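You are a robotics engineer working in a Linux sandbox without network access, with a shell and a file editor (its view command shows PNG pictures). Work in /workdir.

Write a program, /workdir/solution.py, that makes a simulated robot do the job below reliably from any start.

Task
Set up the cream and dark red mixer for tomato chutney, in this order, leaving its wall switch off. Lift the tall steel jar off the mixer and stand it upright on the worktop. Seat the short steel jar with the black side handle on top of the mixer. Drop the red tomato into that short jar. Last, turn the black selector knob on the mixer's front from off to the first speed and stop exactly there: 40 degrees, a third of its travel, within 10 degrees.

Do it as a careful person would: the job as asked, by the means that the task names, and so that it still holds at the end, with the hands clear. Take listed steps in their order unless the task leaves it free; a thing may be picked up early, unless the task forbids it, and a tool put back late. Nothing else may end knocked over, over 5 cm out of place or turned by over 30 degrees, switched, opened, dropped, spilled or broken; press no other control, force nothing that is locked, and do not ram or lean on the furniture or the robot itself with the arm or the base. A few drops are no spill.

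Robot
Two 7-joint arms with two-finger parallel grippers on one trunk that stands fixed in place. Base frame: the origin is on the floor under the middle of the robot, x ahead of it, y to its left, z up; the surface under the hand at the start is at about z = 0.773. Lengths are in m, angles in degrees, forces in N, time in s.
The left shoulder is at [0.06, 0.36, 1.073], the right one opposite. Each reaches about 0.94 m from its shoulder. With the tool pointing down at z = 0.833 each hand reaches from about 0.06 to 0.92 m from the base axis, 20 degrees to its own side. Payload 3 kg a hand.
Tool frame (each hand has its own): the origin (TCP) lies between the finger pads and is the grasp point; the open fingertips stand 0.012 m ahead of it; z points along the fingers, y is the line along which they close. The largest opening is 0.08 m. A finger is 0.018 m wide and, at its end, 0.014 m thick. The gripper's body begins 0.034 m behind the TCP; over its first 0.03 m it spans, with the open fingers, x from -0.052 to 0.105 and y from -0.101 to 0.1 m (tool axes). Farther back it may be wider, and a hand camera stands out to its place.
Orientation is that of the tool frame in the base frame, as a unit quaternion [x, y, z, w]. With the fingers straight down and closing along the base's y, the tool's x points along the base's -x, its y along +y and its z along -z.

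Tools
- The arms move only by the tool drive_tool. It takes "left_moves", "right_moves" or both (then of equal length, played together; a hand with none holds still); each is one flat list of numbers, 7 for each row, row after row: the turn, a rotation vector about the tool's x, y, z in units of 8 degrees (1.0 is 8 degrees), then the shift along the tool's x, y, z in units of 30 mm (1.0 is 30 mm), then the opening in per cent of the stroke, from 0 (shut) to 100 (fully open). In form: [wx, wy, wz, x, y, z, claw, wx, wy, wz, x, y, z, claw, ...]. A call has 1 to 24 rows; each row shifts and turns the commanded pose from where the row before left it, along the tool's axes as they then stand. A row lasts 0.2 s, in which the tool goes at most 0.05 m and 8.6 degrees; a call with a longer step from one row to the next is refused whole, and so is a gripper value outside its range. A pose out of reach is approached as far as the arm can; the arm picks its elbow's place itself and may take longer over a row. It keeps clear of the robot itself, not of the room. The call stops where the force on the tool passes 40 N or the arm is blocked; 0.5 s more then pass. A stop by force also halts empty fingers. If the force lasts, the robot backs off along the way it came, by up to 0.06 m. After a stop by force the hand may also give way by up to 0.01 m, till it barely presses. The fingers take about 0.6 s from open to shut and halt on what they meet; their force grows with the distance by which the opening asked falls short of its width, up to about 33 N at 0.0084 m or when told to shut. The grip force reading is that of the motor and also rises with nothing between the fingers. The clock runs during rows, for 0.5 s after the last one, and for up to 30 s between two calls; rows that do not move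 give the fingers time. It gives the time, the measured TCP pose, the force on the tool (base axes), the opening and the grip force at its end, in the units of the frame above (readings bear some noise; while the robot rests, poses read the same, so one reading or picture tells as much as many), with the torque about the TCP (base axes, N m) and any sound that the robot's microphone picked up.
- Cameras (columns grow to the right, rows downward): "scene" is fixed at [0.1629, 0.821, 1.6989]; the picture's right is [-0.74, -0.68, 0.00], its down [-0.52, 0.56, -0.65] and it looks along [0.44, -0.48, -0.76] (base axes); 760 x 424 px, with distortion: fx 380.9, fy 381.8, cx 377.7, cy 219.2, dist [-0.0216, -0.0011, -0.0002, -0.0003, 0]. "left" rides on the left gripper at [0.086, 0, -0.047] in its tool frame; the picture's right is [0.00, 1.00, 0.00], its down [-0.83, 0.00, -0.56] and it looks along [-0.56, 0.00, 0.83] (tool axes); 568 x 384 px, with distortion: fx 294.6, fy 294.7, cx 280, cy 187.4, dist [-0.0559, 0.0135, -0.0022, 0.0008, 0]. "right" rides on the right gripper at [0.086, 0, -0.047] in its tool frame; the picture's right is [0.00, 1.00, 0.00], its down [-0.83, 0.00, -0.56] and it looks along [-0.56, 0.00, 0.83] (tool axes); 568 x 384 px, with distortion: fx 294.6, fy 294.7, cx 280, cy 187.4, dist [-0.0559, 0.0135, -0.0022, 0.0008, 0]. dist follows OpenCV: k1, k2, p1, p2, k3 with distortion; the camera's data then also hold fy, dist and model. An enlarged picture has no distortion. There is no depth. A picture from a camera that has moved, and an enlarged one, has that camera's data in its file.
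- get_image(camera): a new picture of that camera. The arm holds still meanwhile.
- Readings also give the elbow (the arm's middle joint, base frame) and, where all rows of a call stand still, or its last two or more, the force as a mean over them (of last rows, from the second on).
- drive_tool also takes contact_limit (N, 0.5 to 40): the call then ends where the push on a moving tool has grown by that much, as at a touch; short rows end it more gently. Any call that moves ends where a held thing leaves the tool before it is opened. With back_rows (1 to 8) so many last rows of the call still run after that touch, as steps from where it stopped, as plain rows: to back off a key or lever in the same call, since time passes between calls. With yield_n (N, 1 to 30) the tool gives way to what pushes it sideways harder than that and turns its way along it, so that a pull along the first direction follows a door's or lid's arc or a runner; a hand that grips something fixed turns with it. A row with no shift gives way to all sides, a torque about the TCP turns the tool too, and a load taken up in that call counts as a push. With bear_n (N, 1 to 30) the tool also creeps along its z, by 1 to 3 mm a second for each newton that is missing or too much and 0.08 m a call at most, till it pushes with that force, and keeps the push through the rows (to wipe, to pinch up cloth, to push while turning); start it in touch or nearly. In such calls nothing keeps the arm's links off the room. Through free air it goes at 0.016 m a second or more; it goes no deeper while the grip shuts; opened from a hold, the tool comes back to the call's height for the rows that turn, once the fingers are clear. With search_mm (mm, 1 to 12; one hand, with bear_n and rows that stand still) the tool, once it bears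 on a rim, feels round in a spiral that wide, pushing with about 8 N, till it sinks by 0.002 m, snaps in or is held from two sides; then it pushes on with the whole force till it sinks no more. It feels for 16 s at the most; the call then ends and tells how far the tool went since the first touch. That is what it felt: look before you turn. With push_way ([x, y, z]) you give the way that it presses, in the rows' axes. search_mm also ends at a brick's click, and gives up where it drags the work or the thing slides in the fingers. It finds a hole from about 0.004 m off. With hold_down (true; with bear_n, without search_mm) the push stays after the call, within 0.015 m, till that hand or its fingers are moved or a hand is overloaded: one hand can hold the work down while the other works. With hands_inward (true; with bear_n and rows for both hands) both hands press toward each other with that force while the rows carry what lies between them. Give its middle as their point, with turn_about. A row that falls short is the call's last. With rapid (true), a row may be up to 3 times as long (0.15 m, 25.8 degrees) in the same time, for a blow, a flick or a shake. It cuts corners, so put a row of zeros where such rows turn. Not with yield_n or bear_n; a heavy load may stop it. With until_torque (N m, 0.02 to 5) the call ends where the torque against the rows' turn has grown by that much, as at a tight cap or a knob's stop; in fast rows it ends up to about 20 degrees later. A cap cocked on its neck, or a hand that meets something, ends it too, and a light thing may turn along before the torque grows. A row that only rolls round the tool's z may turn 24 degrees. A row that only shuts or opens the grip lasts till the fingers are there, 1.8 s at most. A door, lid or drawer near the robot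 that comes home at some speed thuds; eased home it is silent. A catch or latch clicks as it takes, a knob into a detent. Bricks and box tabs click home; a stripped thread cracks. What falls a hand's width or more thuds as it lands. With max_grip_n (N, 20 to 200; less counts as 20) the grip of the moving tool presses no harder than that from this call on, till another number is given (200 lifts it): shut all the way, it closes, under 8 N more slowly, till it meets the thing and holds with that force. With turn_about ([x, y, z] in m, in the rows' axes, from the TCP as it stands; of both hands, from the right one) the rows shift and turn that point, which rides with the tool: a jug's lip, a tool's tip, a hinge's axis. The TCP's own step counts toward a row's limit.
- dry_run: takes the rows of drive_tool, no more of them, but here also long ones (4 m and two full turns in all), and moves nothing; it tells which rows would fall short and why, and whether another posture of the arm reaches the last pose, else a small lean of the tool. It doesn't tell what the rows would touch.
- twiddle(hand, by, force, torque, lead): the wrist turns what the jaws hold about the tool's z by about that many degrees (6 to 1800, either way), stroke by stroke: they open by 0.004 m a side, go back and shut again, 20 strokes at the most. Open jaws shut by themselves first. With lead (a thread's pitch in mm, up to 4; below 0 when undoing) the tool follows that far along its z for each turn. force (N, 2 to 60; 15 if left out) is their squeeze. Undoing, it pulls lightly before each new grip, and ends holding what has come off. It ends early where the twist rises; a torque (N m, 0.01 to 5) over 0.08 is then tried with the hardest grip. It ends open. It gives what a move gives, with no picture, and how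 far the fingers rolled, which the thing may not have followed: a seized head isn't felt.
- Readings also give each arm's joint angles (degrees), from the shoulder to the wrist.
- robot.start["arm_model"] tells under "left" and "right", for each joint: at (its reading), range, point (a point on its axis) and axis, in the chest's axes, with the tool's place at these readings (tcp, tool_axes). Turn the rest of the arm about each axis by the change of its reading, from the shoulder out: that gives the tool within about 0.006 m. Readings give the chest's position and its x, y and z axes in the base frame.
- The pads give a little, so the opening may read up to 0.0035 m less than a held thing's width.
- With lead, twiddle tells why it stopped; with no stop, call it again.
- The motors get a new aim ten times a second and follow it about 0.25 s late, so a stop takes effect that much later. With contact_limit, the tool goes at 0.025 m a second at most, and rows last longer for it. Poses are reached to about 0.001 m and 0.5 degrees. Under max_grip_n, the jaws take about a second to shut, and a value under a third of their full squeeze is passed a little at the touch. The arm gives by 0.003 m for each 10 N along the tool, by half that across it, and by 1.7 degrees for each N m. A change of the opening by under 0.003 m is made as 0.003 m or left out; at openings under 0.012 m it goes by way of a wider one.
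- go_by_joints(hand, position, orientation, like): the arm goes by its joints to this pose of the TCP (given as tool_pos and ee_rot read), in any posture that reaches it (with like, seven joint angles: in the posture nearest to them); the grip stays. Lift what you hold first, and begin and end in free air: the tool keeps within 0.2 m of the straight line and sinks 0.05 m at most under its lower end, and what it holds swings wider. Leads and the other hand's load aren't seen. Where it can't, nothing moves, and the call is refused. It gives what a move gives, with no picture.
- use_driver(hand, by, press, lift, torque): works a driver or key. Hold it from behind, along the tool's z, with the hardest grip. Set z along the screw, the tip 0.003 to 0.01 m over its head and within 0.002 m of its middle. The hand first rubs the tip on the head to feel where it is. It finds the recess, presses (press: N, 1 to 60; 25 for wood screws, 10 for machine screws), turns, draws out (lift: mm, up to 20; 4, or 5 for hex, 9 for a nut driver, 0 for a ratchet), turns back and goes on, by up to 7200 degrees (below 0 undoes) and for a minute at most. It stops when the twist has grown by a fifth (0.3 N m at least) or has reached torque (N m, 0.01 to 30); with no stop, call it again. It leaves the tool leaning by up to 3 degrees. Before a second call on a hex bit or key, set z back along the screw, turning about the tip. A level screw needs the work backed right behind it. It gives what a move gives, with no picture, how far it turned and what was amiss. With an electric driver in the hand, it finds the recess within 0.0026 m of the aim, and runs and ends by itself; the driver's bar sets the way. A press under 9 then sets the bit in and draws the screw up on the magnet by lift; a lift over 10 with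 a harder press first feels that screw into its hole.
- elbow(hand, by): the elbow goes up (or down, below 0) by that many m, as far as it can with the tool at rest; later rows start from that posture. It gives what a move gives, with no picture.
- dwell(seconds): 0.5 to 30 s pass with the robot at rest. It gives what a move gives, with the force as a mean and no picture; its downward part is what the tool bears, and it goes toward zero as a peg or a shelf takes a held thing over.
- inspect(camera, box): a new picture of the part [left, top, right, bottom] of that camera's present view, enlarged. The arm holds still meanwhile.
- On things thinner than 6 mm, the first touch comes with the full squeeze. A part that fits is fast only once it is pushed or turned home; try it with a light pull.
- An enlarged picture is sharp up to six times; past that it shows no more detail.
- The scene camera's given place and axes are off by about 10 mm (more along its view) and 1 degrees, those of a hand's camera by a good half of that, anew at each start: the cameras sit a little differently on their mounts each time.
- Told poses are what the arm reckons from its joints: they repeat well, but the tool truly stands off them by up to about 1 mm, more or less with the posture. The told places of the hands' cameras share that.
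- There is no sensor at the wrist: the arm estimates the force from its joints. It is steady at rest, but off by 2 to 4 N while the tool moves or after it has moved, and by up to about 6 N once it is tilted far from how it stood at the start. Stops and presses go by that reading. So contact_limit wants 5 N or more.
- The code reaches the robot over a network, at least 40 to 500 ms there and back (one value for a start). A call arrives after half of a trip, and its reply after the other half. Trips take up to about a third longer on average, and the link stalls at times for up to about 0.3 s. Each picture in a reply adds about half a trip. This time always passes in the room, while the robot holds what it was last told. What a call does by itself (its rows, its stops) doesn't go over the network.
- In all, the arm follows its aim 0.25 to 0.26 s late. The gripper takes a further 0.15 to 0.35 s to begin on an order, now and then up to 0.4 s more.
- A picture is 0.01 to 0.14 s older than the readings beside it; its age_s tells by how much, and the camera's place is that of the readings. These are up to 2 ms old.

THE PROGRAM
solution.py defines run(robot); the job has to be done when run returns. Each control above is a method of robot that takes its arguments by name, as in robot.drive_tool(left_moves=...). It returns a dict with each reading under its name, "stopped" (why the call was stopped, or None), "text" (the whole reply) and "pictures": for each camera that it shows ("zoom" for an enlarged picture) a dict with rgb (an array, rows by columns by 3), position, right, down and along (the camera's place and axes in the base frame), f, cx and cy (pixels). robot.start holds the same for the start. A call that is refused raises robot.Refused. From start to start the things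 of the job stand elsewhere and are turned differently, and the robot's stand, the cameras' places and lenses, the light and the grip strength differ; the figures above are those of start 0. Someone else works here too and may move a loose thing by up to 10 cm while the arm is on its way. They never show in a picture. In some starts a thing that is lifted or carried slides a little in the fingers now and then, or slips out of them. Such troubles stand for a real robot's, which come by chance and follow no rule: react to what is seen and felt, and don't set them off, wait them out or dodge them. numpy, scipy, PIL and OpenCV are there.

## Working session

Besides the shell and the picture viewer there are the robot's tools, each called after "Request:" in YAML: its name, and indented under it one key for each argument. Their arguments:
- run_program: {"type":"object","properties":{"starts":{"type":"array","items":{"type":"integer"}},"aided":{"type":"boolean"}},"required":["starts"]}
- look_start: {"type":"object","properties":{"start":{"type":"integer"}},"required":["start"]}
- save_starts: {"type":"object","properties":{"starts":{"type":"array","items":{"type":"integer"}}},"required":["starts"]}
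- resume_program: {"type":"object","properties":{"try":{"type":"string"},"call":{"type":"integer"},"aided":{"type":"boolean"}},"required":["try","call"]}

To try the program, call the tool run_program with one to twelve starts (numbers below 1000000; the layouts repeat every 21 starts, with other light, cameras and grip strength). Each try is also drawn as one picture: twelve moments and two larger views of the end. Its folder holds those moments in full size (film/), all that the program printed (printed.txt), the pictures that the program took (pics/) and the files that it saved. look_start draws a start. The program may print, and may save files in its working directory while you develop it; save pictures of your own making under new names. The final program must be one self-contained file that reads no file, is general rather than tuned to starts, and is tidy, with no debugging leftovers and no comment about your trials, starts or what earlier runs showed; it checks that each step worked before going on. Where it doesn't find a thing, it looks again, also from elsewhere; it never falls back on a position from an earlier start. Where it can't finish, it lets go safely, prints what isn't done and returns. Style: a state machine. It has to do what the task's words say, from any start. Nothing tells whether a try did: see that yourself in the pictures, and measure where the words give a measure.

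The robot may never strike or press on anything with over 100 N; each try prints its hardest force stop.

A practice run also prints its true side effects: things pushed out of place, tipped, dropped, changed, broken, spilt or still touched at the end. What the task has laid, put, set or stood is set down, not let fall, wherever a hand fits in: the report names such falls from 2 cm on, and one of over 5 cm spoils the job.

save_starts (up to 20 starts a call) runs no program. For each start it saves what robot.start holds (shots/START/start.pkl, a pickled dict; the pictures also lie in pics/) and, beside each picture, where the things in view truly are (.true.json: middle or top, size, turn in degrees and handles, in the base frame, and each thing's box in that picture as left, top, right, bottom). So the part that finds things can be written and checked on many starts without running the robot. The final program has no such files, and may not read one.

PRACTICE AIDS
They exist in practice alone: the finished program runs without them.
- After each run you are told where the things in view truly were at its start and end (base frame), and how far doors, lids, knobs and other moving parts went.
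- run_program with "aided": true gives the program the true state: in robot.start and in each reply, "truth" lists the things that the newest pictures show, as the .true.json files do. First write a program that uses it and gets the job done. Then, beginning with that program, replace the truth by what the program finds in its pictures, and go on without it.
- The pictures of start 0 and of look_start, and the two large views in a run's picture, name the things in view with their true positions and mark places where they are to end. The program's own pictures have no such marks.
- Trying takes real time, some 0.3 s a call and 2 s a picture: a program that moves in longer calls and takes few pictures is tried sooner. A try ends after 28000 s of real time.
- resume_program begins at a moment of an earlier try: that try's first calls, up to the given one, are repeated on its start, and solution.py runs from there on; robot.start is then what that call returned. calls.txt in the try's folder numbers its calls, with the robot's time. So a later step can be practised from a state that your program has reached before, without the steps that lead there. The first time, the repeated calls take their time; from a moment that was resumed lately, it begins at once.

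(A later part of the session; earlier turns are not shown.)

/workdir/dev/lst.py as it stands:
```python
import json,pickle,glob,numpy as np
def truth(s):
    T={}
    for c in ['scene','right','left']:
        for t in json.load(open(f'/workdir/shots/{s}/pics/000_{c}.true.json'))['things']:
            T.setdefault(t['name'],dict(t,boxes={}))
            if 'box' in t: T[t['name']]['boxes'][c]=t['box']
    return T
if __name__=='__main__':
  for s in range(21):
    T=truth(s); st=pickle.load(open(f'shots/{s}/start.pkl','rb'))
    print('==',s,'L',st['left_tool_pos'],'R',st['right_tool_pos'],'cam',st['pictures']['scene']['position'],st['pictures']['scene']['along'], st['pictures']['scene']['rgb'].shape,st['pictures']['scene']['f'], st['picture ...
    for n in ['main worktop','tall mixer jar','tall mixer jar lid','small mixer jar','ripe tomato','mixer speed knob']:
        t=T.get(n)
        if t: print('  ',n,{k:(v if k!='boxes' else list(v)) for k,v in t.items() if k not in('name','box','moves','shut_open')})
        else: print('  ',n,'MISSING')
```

View /workdir/view/scenes0.jpg

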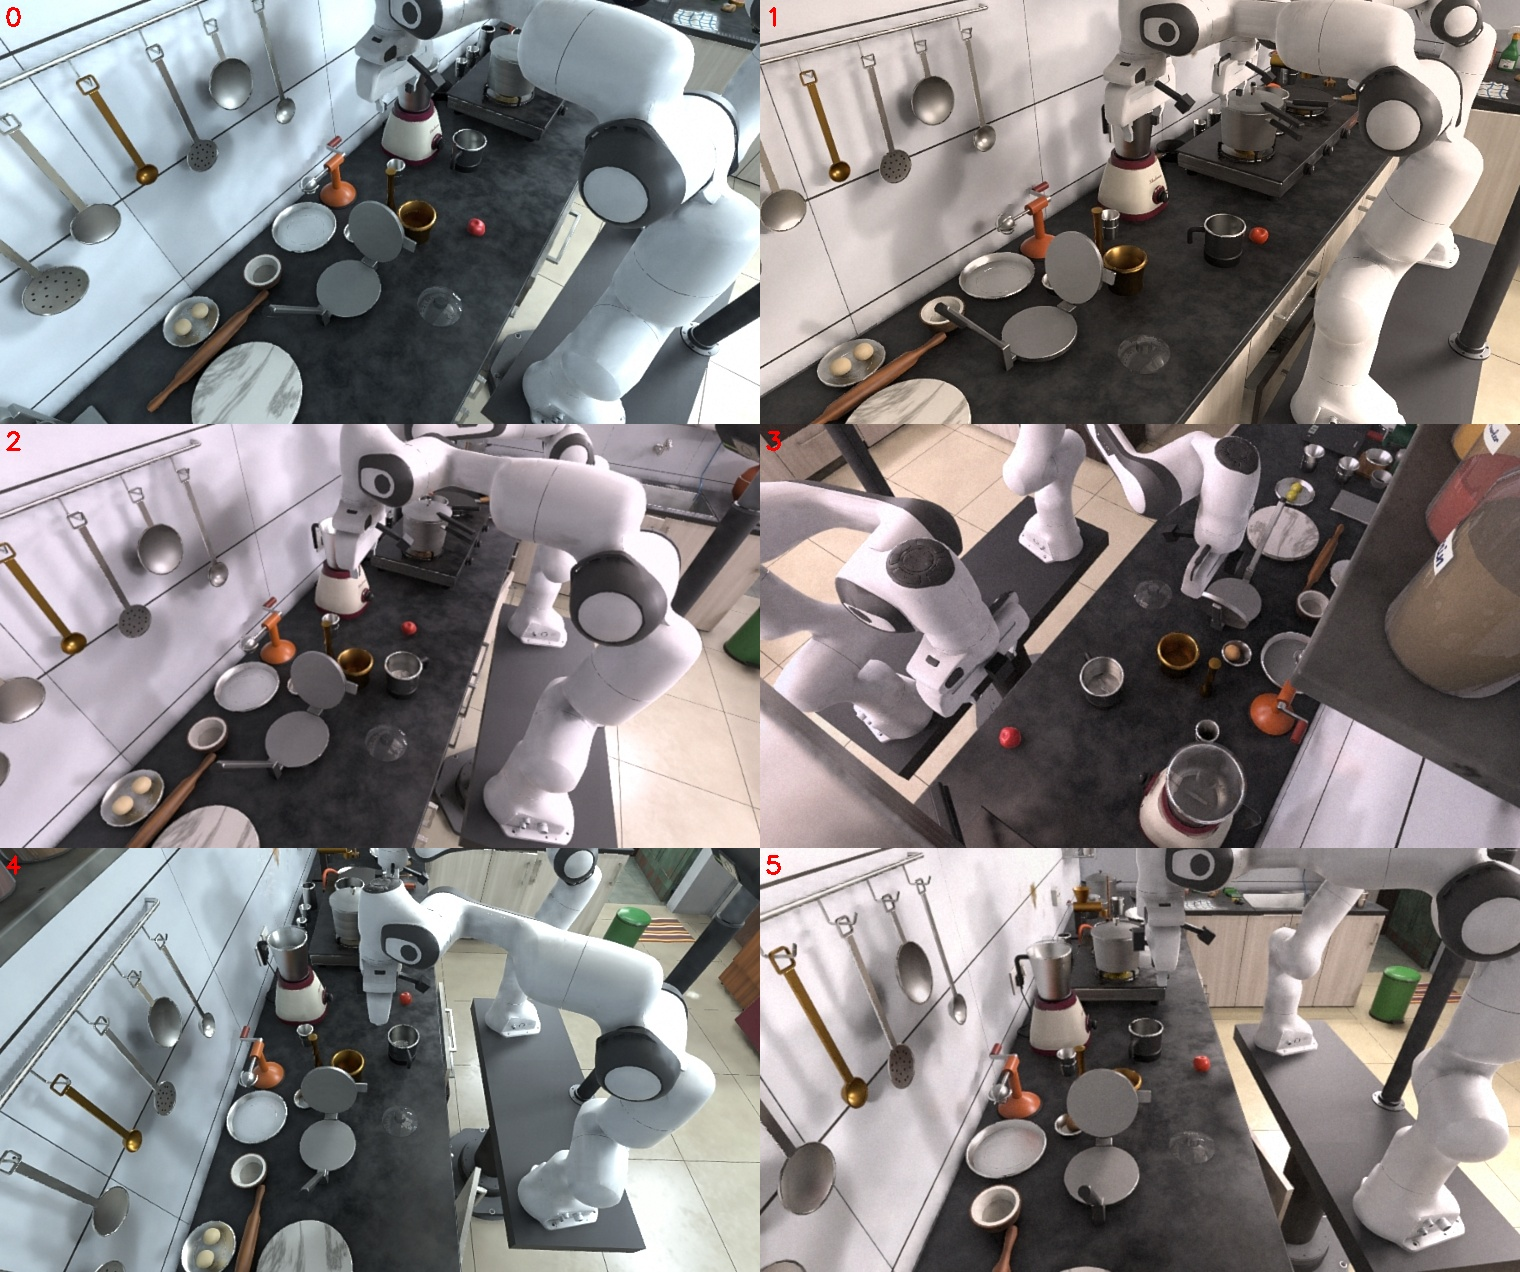

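View /workdir/view/scenes1.jpg

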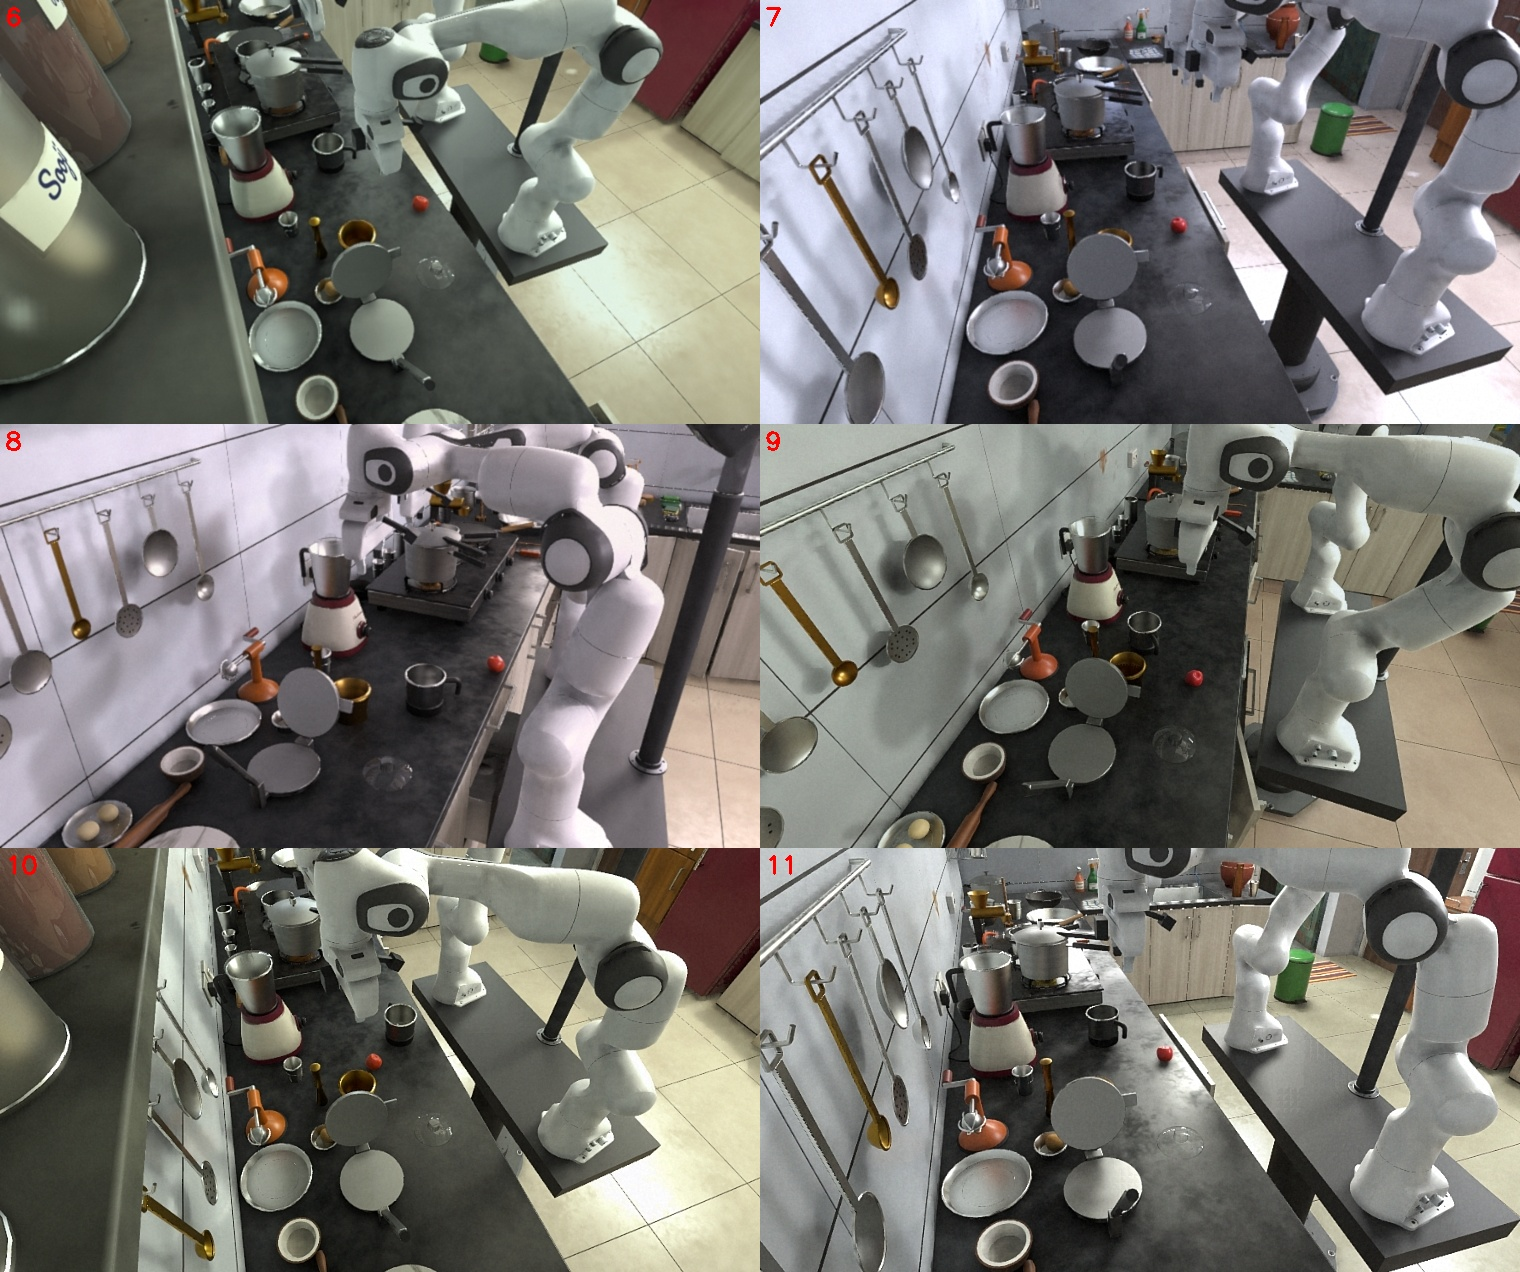

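View /workdir/view/scenes2.jpg

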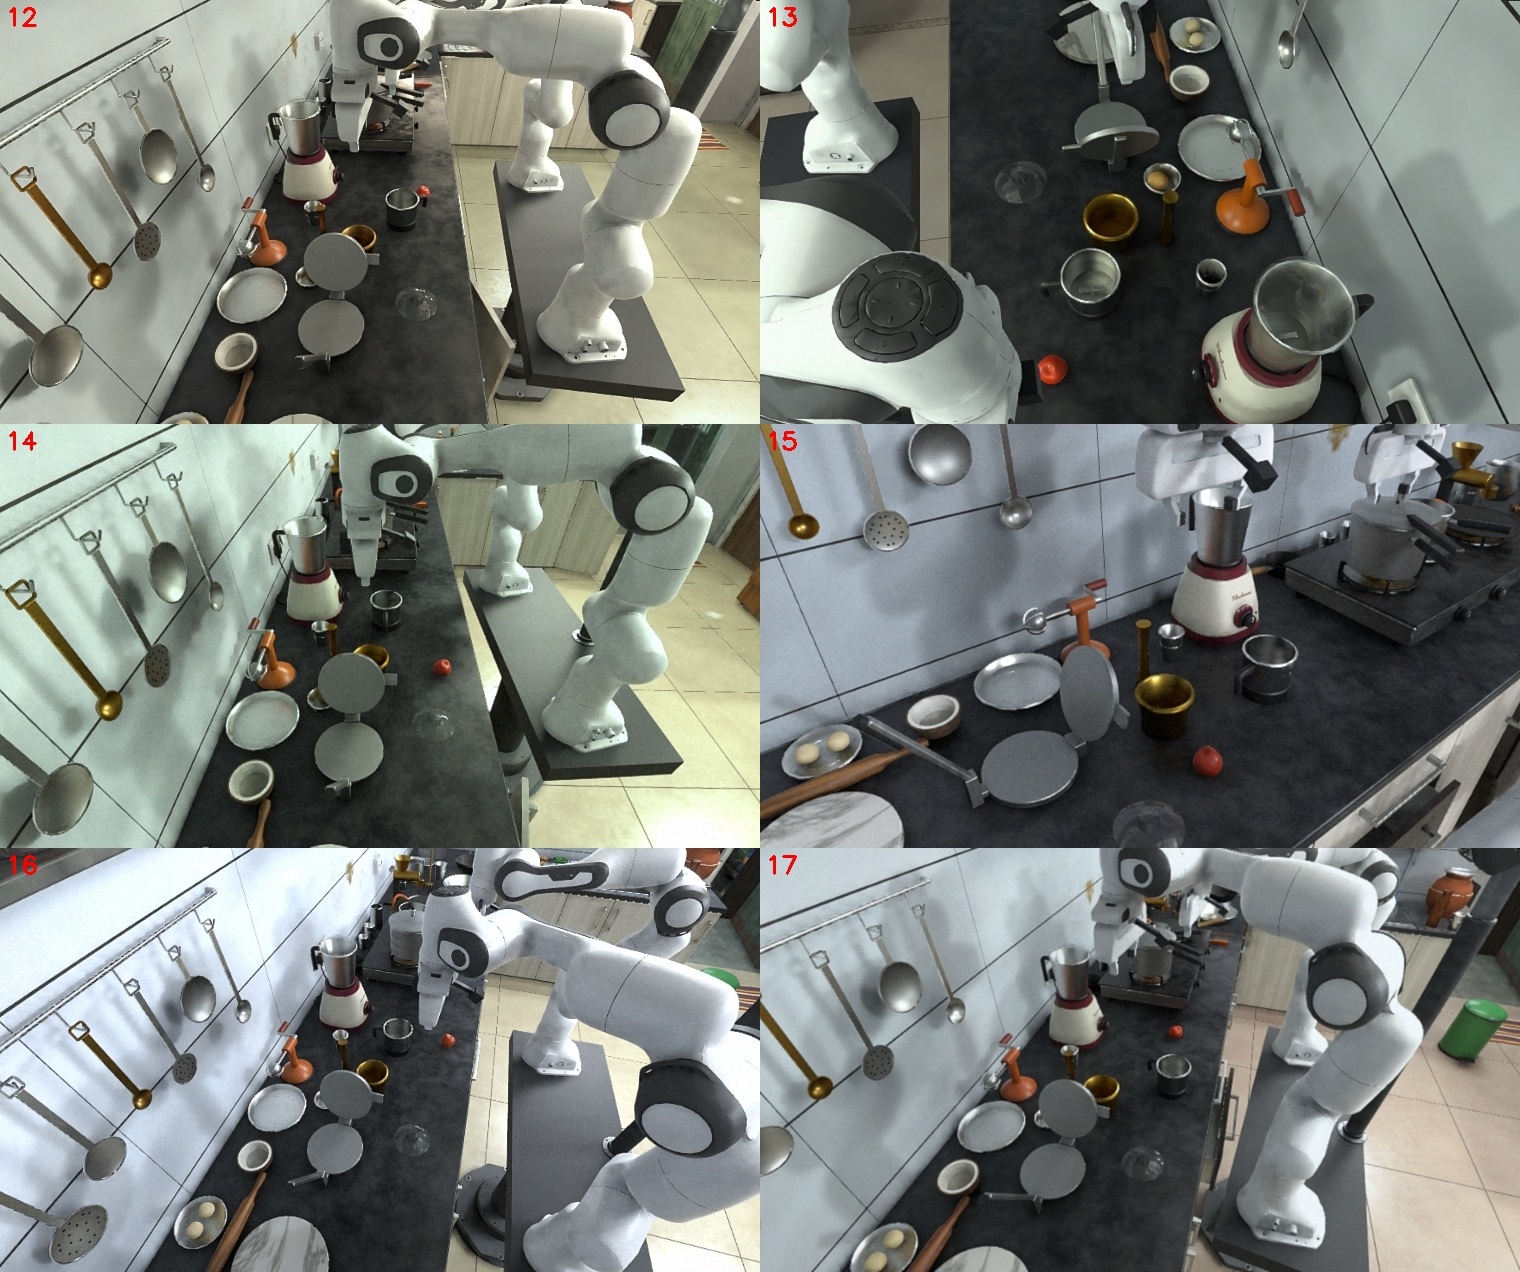

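View /workdir/view/scenes3.jpg

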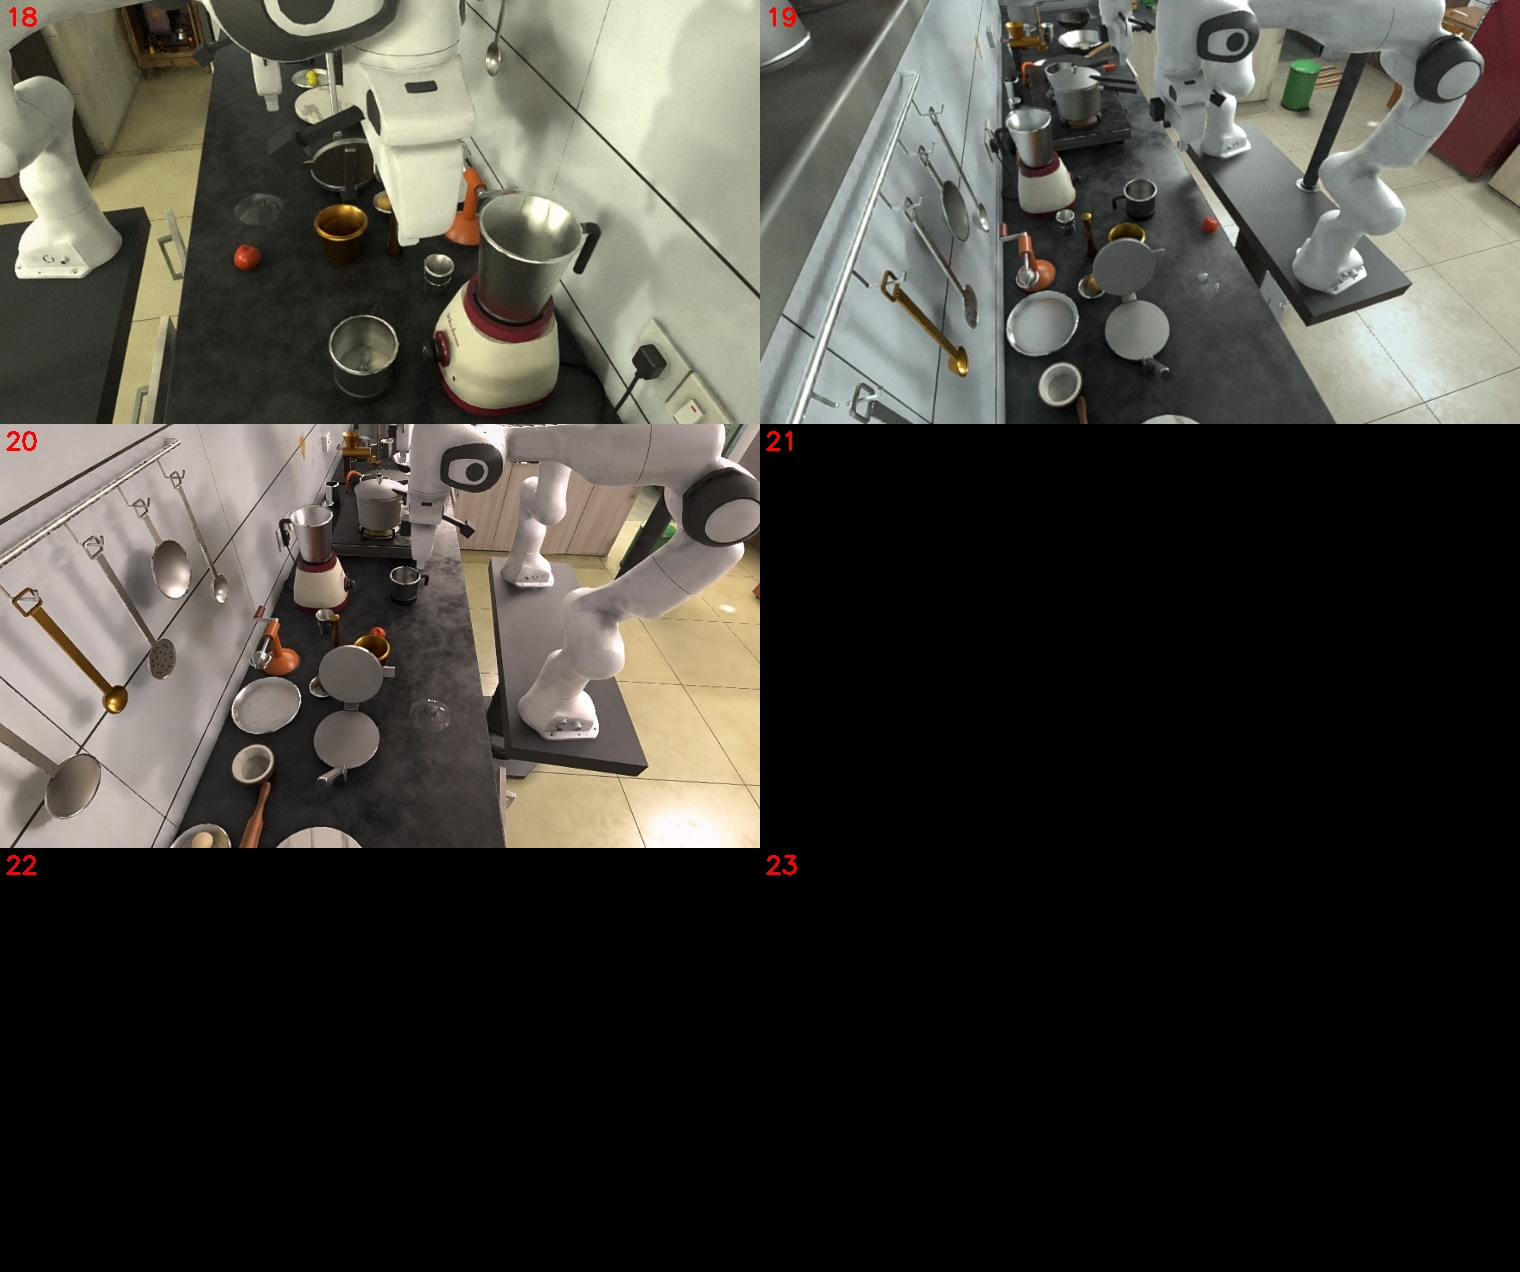

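```bash
cd /workdir && cat > dev/rel.py <<'E'
import sys; sys.path.insert(0,'dev')
from lst import *
import collections
D=collections.defaultdict(list)
for s in range(21):
    T=truth(s)
    k=T['mixer speed knob']; j=T['tall mixer jar']
    c=np.array(j['centre'])
    if 'main worktop' in T:
        w=np.array(T['main worktop']['top']); d=w-c
        yaw=np.arctan2(d[1],d[0])-np.arctan2(0.8,-0.224)
    else: yaw=np.radians(j['yaw'])
    R=np.array([[np.cos(yaw),-np.sin(yaw),0],[np.sin(yaw),np.cos(yaw),0],[0,0,1]])
    o=c-R@[0.0245,0,0.245]
    print(s,np.round(o,3),round(np.degrees(yaw),1),j['yaw'],'robot in mixer frame',np.round(R.T@(-o),3))
    for n,t in T.items():
        p=np.array(t.get('centre',t.get('top')))
        D[n].append((s,R.T@(p-o),t.get('yaw',0)-np.degrees(yaw),t.get('size'),t.get('now')))
for n,v in D.items():
    P=np.array([x[1] for x in v])
    print(n,len(v),'mean',P.mean(0).round(3),'min',P.min(0).round(3),'max',P.max(0).round(3),v[0][3],'yaw',np.round([min(x[2] for x in v),max(x[2] for x in v)]), set(x[4] for x in v))
for n in ['small mixer jar','ripe tomato']:
    print(n)
    for x in D[n]: print(x[0],x[1].round(3),round(x[2]))
E
python3 dev/rel.py
```

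```text
0 [ 0.837 -0.073  0.773] 6.7 7.0 robot in mixer frame [-0.822  0.17  -0.773]
1 [ 0.817 -0.076  0.77 ] -3.3 -3.0 robot in mixer frame [-0.82   0.029 -0.77 ]
2 [ 0.773 -0.19   0.784] -4.4 -4.0 robot in mixer frame [-0.785  0.13  -0.784]
3 [ 0.835 -0.197  0.779] -2.0 -2.0 robot in mixer frame [-0.841  0.168 -0.779]
4 [ 0.886 -0.352  0.773] 0.2 0.0 robot in mixer frame [-0.884  0.355 -0.773]
5 [ 0.822 -0.381  0.769] -4.5 -5.0 robot in mixer frame [-0.849  0.315 -0.769]
6 [ 0.836 -0.052  0.781] 4.3 4.0 robot in mixer frame [-0.829  0.114 -0.781]
7 [ 0.904 -0.367  0.773] -4.8 -5.0 robot in mixer frame [-0.931  0.29  -0.773]
8 [ 0.792 -0.234  0.771] -3.4 -3.0 robot in mixer frame [-0.804  0.186 -0.771]
9 [0.836 0.078 0.784] 5.3 5.0 robot in mixer frame [-0.839 -0.    -0.784]
10 [ 0.788 -0.317  0.768] -3.4 -3.0 robot in mixer frame [-0.805  0.269 -0.768]
11 [ 0.884 -0.377  0.767] 2.2 2.0 robot in mixer frame [-0.868  0.411 -0.767]
12 [ 0.895 -0.125  0.777] 3.7 4.0 robot in mixer frame [-0.885  0.182 -0.777]
13 [ 0.809 -0.375  0.784] -1.4 -1.0 robot in mixer frame [-0.817  0.356 -0.784]
14 [ 0.807 -0.165  0.77 ] -4.4 -4.0 robot in mixer frame [-0.817  0.103 -0.77 ]
15 [0.874 0.042 0.784] 1.9 2.0 robot in mixer frame [-0.874 -0.013 -0.784]
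16 [ 0.87  -0.362  0.768] -1.1 -1.0 robot in mixer frame [-0.876  0.345 -0.768]
17 [ 0.849 -0.062  0.784] 6.5 7.0 robot in mixer frame [-0.836  0.158 -0.784]
18 [ 0.849 -0.14   0.783] -1.2 -1.0 robot in mixer frame [-0.851  0.123 -0.783]
19 [ 0.818 -0.203  0.778] -2.3 -2.0 robot in mixer frame [-0.825  0.169 -0.778]
20 [ 0.836 -0.008  0.783] 4.9 5.0 robot in mixer frame [-0.832  0.08  -0.783]
tall mixer jar 21 mean [ 0.025 -0.     0.245] min [ 0.024 -0.     0.245] max [0.025 0.    0.245] [0.181, 0.126, 0.17] yaw [-0.  0.] {None}
main worktop 20 mean [-0.199  0.8   -0.   ] min [-0.2    0.799 -0.001] max [-0.199  0.801  0.   ] [0.7, 1.9] yaw [-0.  0.] {None}
small mixer jar 21 mean [-0.321  0.105  0.052] min [-0.435 -0.057  0.052] max [-0.199  0.28   0.053] [0.156, 0.103, 0.105] yaw [-155.  176.] {None}
ripe tomato 21 mean [-0.411  0.13   0.018] min [-0.519 -0.105  0.017] max [-0.229  0.338  0.018] [0.052, 0.052, 0.046] yaw [-169.  163.] {None}
mixer speed knob 21 mean [-0.111 -0.     0.068] min [-0.112 -0.002  0.067] max [-0.111  0.001  0.068] None yaw [-7.  5.] {0.0}
kadhi ladle 11 mean [0.124 0.44  0.474] min [0.123 0.439 0.474] max [0.124 0.441 0.475] [0.064, 0.02, 0.286] yaw [-90. -90.] {None}
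tall mixer jar lid 18 mean [ 0.    -0.     0.351] min [-0.001 -0.001  0.351] max [0.001 0.001 0.352] [0.14, 0.14, 0.042] yaw [-0.  0.] {None}
flour sieve 5 mean [0.122 0.557 0.53 ] min [0.122 0.557 0.529] max [0.123 0.557 0.53 ] [0.104, 0.018, 0.175] yaw [-90. -90.] {None}
pressure cooker lid 19 mean [-0.257 -0.347  0.295] min [-0.258 -0.349  0.295] max [-0.253 -0.346  0.296] [0.356, 0.202, 0.066] yaw [150. 150.] {None}
puri press lid 20 mean [-0.183  0.473  0.124] min [-0.186  0.471  0.123] max [-0.182  0.474  0.124] None yaw [-7.  5.] {110.0}
brass pestle 12 mean [-0.11   0.3    0.087] min [-0.112  0.298  0.087] max [-0.109  0.301  0.088] [0.038, 0.038, 0.175] yaw [-0.  0.] {None}
coconut scraper crank 5 mean [0.086 0.379 0.139] min [0.083 0.379 0.139] max [0.087 0.379 0.14 ] None yaw [-7.  4.] {-0.4}
pressure cooker 16 mean [-0.246 -0.353  0.197] min [-0.247 -0.355  0.197] max [-0.243 -0.352  0.197] [0.38, 0.19, 0.13] yaw [150. 150.] {None}
bhaji masher 2 mean [0.121 0.674 0.483] min [0.121 0.674 0.483] max [0.121 0.674 0.483] [0.072, 0.005, 0.27] yaw [-90. -90.] {None}
brass mortar 13 mean [-0.22   0.33   0.043] min [-0.222  0.328  0.042] max [-0.219  0.33   0.043] [0.108, 0.103, 0.086] yaw [-0.  0.] {None}
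peeled chikoo 6 mean [-0.099  0.436  0.023] min [-0.102  0.435  0.023] max [-0.098  0.437  0.024] [0.046, 0.046, 0.042] yaw [-3. -3.] {None}
mixer jar seat 16 mean [ 0.   -0.    0.16] min [-0.001 -0.001  0.159] max [0.001 0.001 0.16 ] [0.104, 0.104] yaw [-0.  0.] {None}
mixer grinder 6 mean [-0.    -0.     0.091] min [-0.001 -0.     0.09 ] max [0.    0.001 0.091] [0.2, 0.2, 0.182] yaw [-90. -90.] {None}
mixer grinder plug 2 mean [ 0.158 -0.14   0.175] min [ 0.158 -0.14   0.175] max [ 0.158 -0.14   0.175] [0.036, 0.04, 0.043] yaw [-90. -90.] {None}
mixer wall switch 1 mean [ 0.152 -0.22   0.179] min [ 0.152 -0.22   0.179] max [ 0.152 -0.22   0.179] None yaw [4. 4.] {-11.0}
small steel bowl 3 mean [-0.091  0.441  0.015] min [-0.093  0.44   0.015] max [-0.089  0.442  0.016] [0.078, 0.079, 0.031] yaw [87. 88.] {None}
peppercorn cup 1 mean [-0.051  0.179  0.038] min [-0.051  0.179  0.038] max [-0.051  0.179  0.038] [0.054, 0.055, 0.075] yaw [6. 6.] {None}
coconut scraper 1 mean [0.068 0.34  0.078] min [0.068 0.34  0.078] max [0.068 0.34  0.078] [0.12, 0.12, 0.156] yaw [180. 180.] {None}
small mixer jar lid 6 mean [-0.4    0.5    0.021] min [-0.4   0.5   0.02] max [-0.399  0.501  0.021] [0.116, 0.116, 0.042] yaw [-0.  0.] {None}
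small mixer jar
0 [-0.199 -0.01   0.053] 84
1 [-0.341  0.09   0.052] 27
2 [-0.379  0.28   0.053] -125
3 [-0.362  0.158  0.053] 154
4 [-0.413  0.246  0.053] 104
5 [-0.281  0.098  0.053] 58
6 [-0.291 -0.057  0.052] 150
7 [-0.383 -0.022  0.052] -154
8 [-0.409  0.203  0.052] -154
9 [-0.24   0.165  0.052] 130
10 [-0.435  0.083  0.052] -88
11 [-0.346 -0.026  0.053] 127
12 [-0.369  0.149  0.052] -150
13 [-0.301  0.202  0.052] 176
14 [-0.262  0.089  0.052] 89
15 [-0.262  0.115  0.053] 94
16 [-0.233  0.117  0.052] -1
17 [-0.391  0.183  0.053] -22
18 [-0.215  0.035  0.052] 64
19 [-0.285  0.154  0.052] -3
20 [-0.334 -0.036  0.053] -155
ripe tomato
0 [-0.365  0.223  0.018] -90
1 [-0.407 -0.049  0.018] 17
2 [-0.295  0.047  0.018] -54
3 [-0.463 -0.091  0.018] 108
4 [-0.422 -0.064  0.018] -169
5 [-0.468  0.163  0.018] 163
6 [-0.476  0.254  0.018] 109
7 [-0.445  0.211  0.018] -139
8 [-0.519 -0.054  0.018] -152
9 [-0.415  0.268  0.017] 35
10 [-0.308  0.209  0.018] 89
11 [-0.493  0.123  0.018] 142
12 [-0.423  0.014  0.018] 90
13 [-0.371  0.065  0.017] 111
14 [-0.44   0.301  0.017] 46
15 [-0.355  0.338  0.018] -101
16 [-0.445  0.044  0.017] 118
17 [-0.367 -0.105  0.018] 42
18 [-0.423  0.325  0.018] -67
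19 [-0.511  0.298  0.018] 110
20 [-0.229  0.204  0.018] -43
```

```bash
cd /workdir && cat > solution.py <<'E'
import numpy as np, json
def run(robot):
    T={t['name']:t for t in robot.start['truth']} if isinstance(robot.start['truth'],list) else robot.start['truth']
    print(json.dumps(robot.start['truth'])[:3000])
    for box in ([455,160,615,340],[420,270,580,424],[315,290,415,410],[225,180,295,235]):
        r=robot.inspect(camera='scene',box=box)
        print(r['text']); p=r['pictures']['zoom']; print({k:(v if k!='rgb' else v.shape) for k,v in p.items()})
    print([m for m in dir(robot) if not m.startswith('_')])
    r=robot.dry_run(right_moves=[0,0,0,-15,0,0,100]); print(r)
    r=robot.drive_tool(right_moves=[0,0,0,1,0,0,100]); print(r['text'], r.keys(), r['pictures'].keys())
E
```

```text
(no output)
```

Request:
run_program:
  starts: [18]
  aided: true

```text
start 18: the program ran to its end; ended at 3 s after 6 calls; force stops 0; side effects: none; picture: runs/003_start18/film.png
truly, at the start (base frame, m): tall mixer jar middle [0.873, -0.141, 1.028], turned -1.0 degrees; main worktop top [0.666, 0.663, 0.783], turned -1.0 degrees; small mixer jar middle [0.634, -0.101, 0.835], turned 63.0 degrees; mixer jar seat top [0.849, -0.141, 0.943], turned -1.0 degrees; ripe tomato middle [0.432, 0.193, 0.801], turned -68.0 degrees; mixer speed knob middle [0.737, -0.138, 0.851], turned to 0.0 degrees (shut 0.0, open 120.0); tall mixer jar lid middle [0.849, -0.141, 1.134], turned -1.0 degrees; puri press lid middle [0.676, 0.336, 0.907], turned to 110.0 degrees (shut 0.0, open 110.0); pressure cooker lid middle [0.584, -0.482, 1.078], turned 149.0 degrees; brass mortar middle [0.636, 0.194, 0.826], turned -1.0 degrees; brass pestle middle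 [0.745, 0.161, 0.87], turned -1.0 degrees; pressure cooker middle [0.595, -0.488, 0.98], turned 149.0 degrees; small mixer jar lid middle [0.46, 0.368, 0.804], turned -1.0 degrees; peeled chikoo middle [0.76, 0.297, 0.806], turned -4.0 degrees
truly, at the end (base frame, m): tall mixer jar middle [0.873, -0.141, 1.028], turned -1.0 degrees; main worktop top [0.666, 0.663, 0.783], turned -1.0 degrees; small mixer jar middle [0.634, -0.101, 0.835], turned 63.0 degrees; mixer jar seat top [0.849, -0.141, 0.943], turned -1.0 degrees; ripe tomato middle [0.432, 0.193, 0.801], turned -68.0 degrees; mixer speed knob middle [0.737, -0.138, 0.851], turned to 0.0 degrees (shut 0.0, open 120.0); tall mixer jar lid middle [0.849, -0.141, 1.134], turned -1.0 degrees; puri press lid middle [0.676, 0.336, 0.907], turned to 110.0 degrees (shut 0.0, open 110.0); pressure cooker lid middle [0.584, -0.482, 1.078], turned 149.0 degrees; brass mortar middle [0.636, 0.194, 0.826], turned -1.0 degrees; brass pestle middle [0.745, 0.161, 0.87], turned -1.0 degrees; pressure cooker middle [0.595, -0.488, 0.98], turned 149.0 degrees; small mixer jar lid middle [0.46, 0.368, 0.804], turned -1.0 degrees; peeled chikoo middle [0.76, 0.297, 0.806], turned -4.0 degrees
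truly, parts that move: mixer speed knob turns from 0 (shut) to 120 (open) degrees: 0 at the start, 0 to 0 on the way, 0 at the end; puri press lid turns from 0 (shut) to 110 (open) degrees: 110 at the start, 110 to 110 on the way, 110 at the end
749, -0.139, 0.851], 'now': 0.0, 'shut_open': [0.0, 120.0]}, {'name': 'tall mixer jar lid', 'centre': [0.849, -0.141, 1.134], 'size': [0.14, 0.14, 0.042], 'yaw': -1.0, 'tilt': 0, 'foot_top_z': [1.113, 1.155]}, {'name': 'puri press lid', 'centre': [0.676, 0.336, 0.907], 'handles': [[0.576, 0.332, 0.922]], 'moves': 'turns', 'axis': [1.0, -0.02, 0.0], 'pivot': [0.68, 0.368, 0.819], 'now': 110.0, 'shut_open': [0.0, 110.0]}, {'name': 'pressure cooker lid', 'centre': [0.584, -0.482, 1.078], 'size': [0.356, 0.202, 0.066], 'yaw': 149.0, 'tilt': 0, 'foot_top_z': [1.045, 1.111]}, {'name': 'brass mortar', 'centre': [0.636, 0.194, 0.826], 'size': [0.108, 0.103, 0.086], 'yaw': -1.0, 'tilt': 0, 'foot_top_z': [0.783, 0.869]}, {'name': 'brass pestle', 'centre': [0.745, 0.161, 0.87], 'size': [0.038, 0.038, 0.175], 'yaw': -1.0, 'tilt': 0, 'foot_top_z': [0.783, 0.958]}, {'name': 'pressure cooker', 'centre': [0.595, -0.488, 0.98], 'size': [0.38, 0.19, 0.13], 'yaw': 149.0, 'tilt': 0, 'foot_top_z': [0.915, 1.045]}, {'name': 'small mixer jar lid', 'centre': [0.46, 0.368, 0.804], 'size': [0.116, 0.116, 0.042], 'yaw': -1.0, 'tilt': 0, 'foot_top_z': [0.783, 0.825]}, {'name': 'peeled chikoo', 'centre': [0.76, 0.297, 0.806], 'size': [0.046, 0.046, 0.042], 'yaw': -4.0, 'tilt': 28, 'foot_top_z': [0.773, 0.84]}], 'pictures': {}}
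time: 3.0
left_tool_pos: [0.5336, 0.1998, 1.1731]
left_ee_rot: [0.001, 1.0, 0.0, -0.001]
left_force: [-0.1, -0.3, 0.1]
left_torque: [0.14, 0.08, -0.1]
left_width: 0.0799
left_grip_force: 0.1
left_joint angles: [11.6, -11.2, 6.5, 116.0, 1.3, 75.2, 17.5]
left_elbow: [0.0773, 0.3469, 1.3987]
right_tool_pos: [0.6108, -0.2152, 1.2541]
right_ee_rot: [0.0, 1.0, 0.0, 0.001]
right_force: [0.4, -0.6, -1.4]
right_torque: [0.12, 0.1, -0.08]
right_width: 0.0799
right_grip_force: 0.0
right_joint angles: [9.8, 2.5, 5.0, 88.5, -0.2, 89.0, 14.9]
right_elbow: [0.1529, -0.336, 1.385]
right joints allow a turn about the tool's z of: [100.0, -220.0]
chest position: [-0.0001, -0.0002, 1.073]
chest axes: [[1.0, -0.0001, 0.0001], [0.0001, 1.0, 0.0], [-0.0001, 0.0, 1.0]] dict_keys(['stopped', 'text', 'time', 'left_tool_pos', 'left_ee_rot', 'left_force', 'left_torque', 'left_width', 'left_grip_force', 'left_joint angles', 'left_elbow', 'right_tool_pos', 'right_ee_rot', 'right_force', 'right_torque', 'right_width', 'right_grip_force', 'right_joint angles', 'right_elbow', "right joints allow a turn about the tool's z of", 'chest position', 'chest axes', 'truth', 'pictures']) dict_keys([])
```

```bash
cd /workdir && ls -R runs/003_start18; cut -c1-600 runs/003_start18/printed.txt | head -60; cat runs/003_start18/calls.txt
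```

```text
runs/003_start18:
calls.txt
film
film.png
pics
printed.txt
solution.py

runs/003_start18/film:
00_0s.png
01_0s.png
02_0s.png
03_0s.png
04_0s.png
05_0s.png
06_3s.png
07_3s.png
08_3s.png
09_3s.png
10_3s.png
11_3s.png

runs/003_start18/pics:
000_left.json
000_left.png
000_right.json
000_right.png
000_scene.json
000_scene.png
001_zoom.json
001_zoom.png
002_zoom.json
002_zoom.png
003_zoom.json
003_zoom.png
004_zoom.json
004_zoom.png
[{"name": "tall mixer jar", "centre": [0.873, -0.141, 1.028], "size": [0.181, 0.126, 0.17], "yaw": -1.0, "tilt": 0, "foot_top_z": [0.943, 1.113]}, {"name": "main worktop", "top": [0.666, 0.663, 0.783], "size": [0.7, 1.9], "yaw": -1.0}, {"name": "small mixer jar", "centre": [0.634, -0.101, 0.835], "size": [0.156, 0.103, 0.105], "yaw": 63.0, "tilt": 0, "foot_top_z": [0.783, 0.888]}, {"name": "mixer jar seat", "top": [0.849, -0.141, 0.943], "size": [0.104, 0.104], "yaw": -1.0}, {"name": "ripe tomato", "centre": [0.432, 0.193, 0.801], "size": [0.052, 0.052, 0.046], "yaw": -68.0, "tilt": 22, "foot_
2.33 times; it has an f, cx and cy of its own
{'position': array([ 0.5373, -0.5677,  1.5499]), 'right': array([ 0.9791, -0.2033,  0.    ]), 'down': array([-0.134 , -0.6455, -0.7519]), 'along': array([ 0.1529,  0.7362, -0.6593]), 'f': 1124.0, 'cx': 11.3, 'cy': 138.3, 'age_s': 0.095, 'rgb': (422, 760, 3)}
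2.71 times; it has an f, cx and cy of its own
{'position': array([ 0.5373, -0.5677,  1.5499]), 'right': array([ 0.9791, -0.2033,  0.    ]), 'down': array([-0.134 , -0.6455, -0.7519]), 'along': array([ 0.1529,  0.7362, -0.6593]), 'f': 1308.1, 'cx': 45.7, 'cy': -137.6, 'age_s': 0.102, 'rgb': (422, 760, 3)}
3.50 times; it has an f, cx and cy of its own
{'position': array([ 0.5373, -0.5677,  1.5499]), 'right': array([ 0.9791, -0.2033,  0.    ]), 'down': array([-0.134 , -0.6455, -0.7519]), 'along': array([ 0.1529,  0.7362, -0.6593]), 'f': 1688.0, 'cx': 424.4, 'cy': -247.6, 'age_s': 0.099, 'rgb': (422, 760, 3)}
7.66 times; it has an f, cx and cy of its own
{'position': array([ 0.5373, -0.5677,  1.5499]), 'right': array([ 0.9791, -0.2033,  0.    ]), 'down': array([-0.134 , -0.6455, -0.7519]), 'along': array([ 0.1529,  0.7362, -0.6593]), 'f': 3696.3, 'cx': 1283.4, 'cy': 300.4, 'age_s': 0.086, 'rgb': (422, 760, 3)}
['Refused', 'start']
{'stopped': None, 'text': 'right hand would fall short: row 1 (row 1: the arm is stretched; short by 0.353 m and 0.0 degrees; no clear posture reaches the last pose from here)', 'right hand would fall short': 'row 1 (row 1: the arm is stretched; short by 0.353 m and 0.0 degrees; no clear posture reaches the last pose from here)', 'truth': [{'name': 'tall mixer jar', 'centre': [0.873, -0.141, 1.028], 'size': [0.181, 0.126, 0.17], 'yaw': -1.0, 'tilt': 0, 'foot_top_z': [0.943, 1.113]}, {'name': 'main worktop', 'top': [0.666, 0.663, 0.783], 'size': [0.7, 1.9], 'yaw': -1.0}, {'name': 'small mixer j
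time: 3.0
left_tool_pos: [0.5336, 0.1998, 1.1731]
left_ee_rot: [0.001, 1.0, 0.0, -0.001]
left_force: [-0.1, -0.3, 0.1]
left_torque: [0.14, 0.08, -0.1]
left_width: 0.0799
left_grip_force: 0.1
left_joint angles: [11.6, -11.2, 6.5, 116.0, 1.3, 75.2, 17.5]
left_elbow: [0.0773, 0.3469, 1.3987]
right_tool_pos: [0.6108, -0.2152, 1.2541]
right_ee_rot: [0.0, 1.0, 0.0, 0.001]
right_force: [0.4, -0.6, -1.4]
right_torque: [0.12, 0.1, -0.08]
right_width: 0.0799
right_grip_force: 0.0
right_joint angles: [9.8, 2.5, 5.0, 88.5, -0.2, 89.0, 14.9]
right_elbow: [0.1529, -0.336, 1.385]
right joints allow a turn about the tool's z of: [100.0, -220.0]
chest position: [-0.0001, -0.0002, 1.073]
chest axes: [[1.0, -0.0001, 0.0001], [0.0001, 1.0, 0.0], [-0.0001, 0.0, 1.0]] dict_keys(['stopped', 'text', 'time', 'left_tool_pos', 'left_ee_rot', 'left_force', 'left_torque', 'left_width', 'left_grip_force', 'left_joint angles', 'left_elbow', 'right_tool_pos', 'right_ee_rot', 'right_force', 'right_torque', 'right_width', 'right_grip_force', 'right_joint angles', 'right_elbow', "right joints allow a turn about the tool's z of", 'chest position', 'chest axes', 'truth', 'pictures']) dict_keys([])
1 0.2 s inspect
2 0.6 s inspect
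3 1.0 s inspect
4 1.5 s inspect
5 1.9 s dry_run
6 3.0 s drive_tool
```

```bash
cd /workdir && cat > dev/mont.py <<'E'
import sys,cv2,numpy as np,os
def mont(files,out,cols=2,w=None,label=True):
    ims=[cv2.imread(f) if isinstance(f,str) else f for f in files]
    if w: ims=[cv2.resize(i,(w,int(i.shape[0]*w/i.shape[1])),interpolation=cv2.INTER_AREA if w<i.shape[1] else cv2.INTER_CUBIC) for i in ims]
    H=max(i.shape[0] for i in ims); W=max(i.shape[1] for i in ims)
    rows=(len(ims)+cols-1)//cols
    M=np.zeros((rows*H,cols*W,3),np.uint8)
    for k,i in enumerate(ims):
        i=i.copy()
        if label and isinstance(files[k],str): cv2.putText(i,files[k].replace('runs/','').replace('pics/','')[-34:],(3,14),0,0.45,(0,255,255),1)
        M[k//cols*H:k//cols*H+i.shape[0],k%cols*W:k%cols*W+i.shape[1]]=i
    cv2.imwrite(out,M,[cv2.IMWRITE_JPEG_QUALITY,92] if out.endswith('jpg') else [])
if __name__=='__main__':
    mont(sys.argv[4:],sys.argv[1],int(sys.argv[2]),int(sys.argv[3]) or None)
E
python3 dev/mont.py view/a.jpg 2 0 runs/003_start18/pics/*zoom.png
```

```text
(no output)
```

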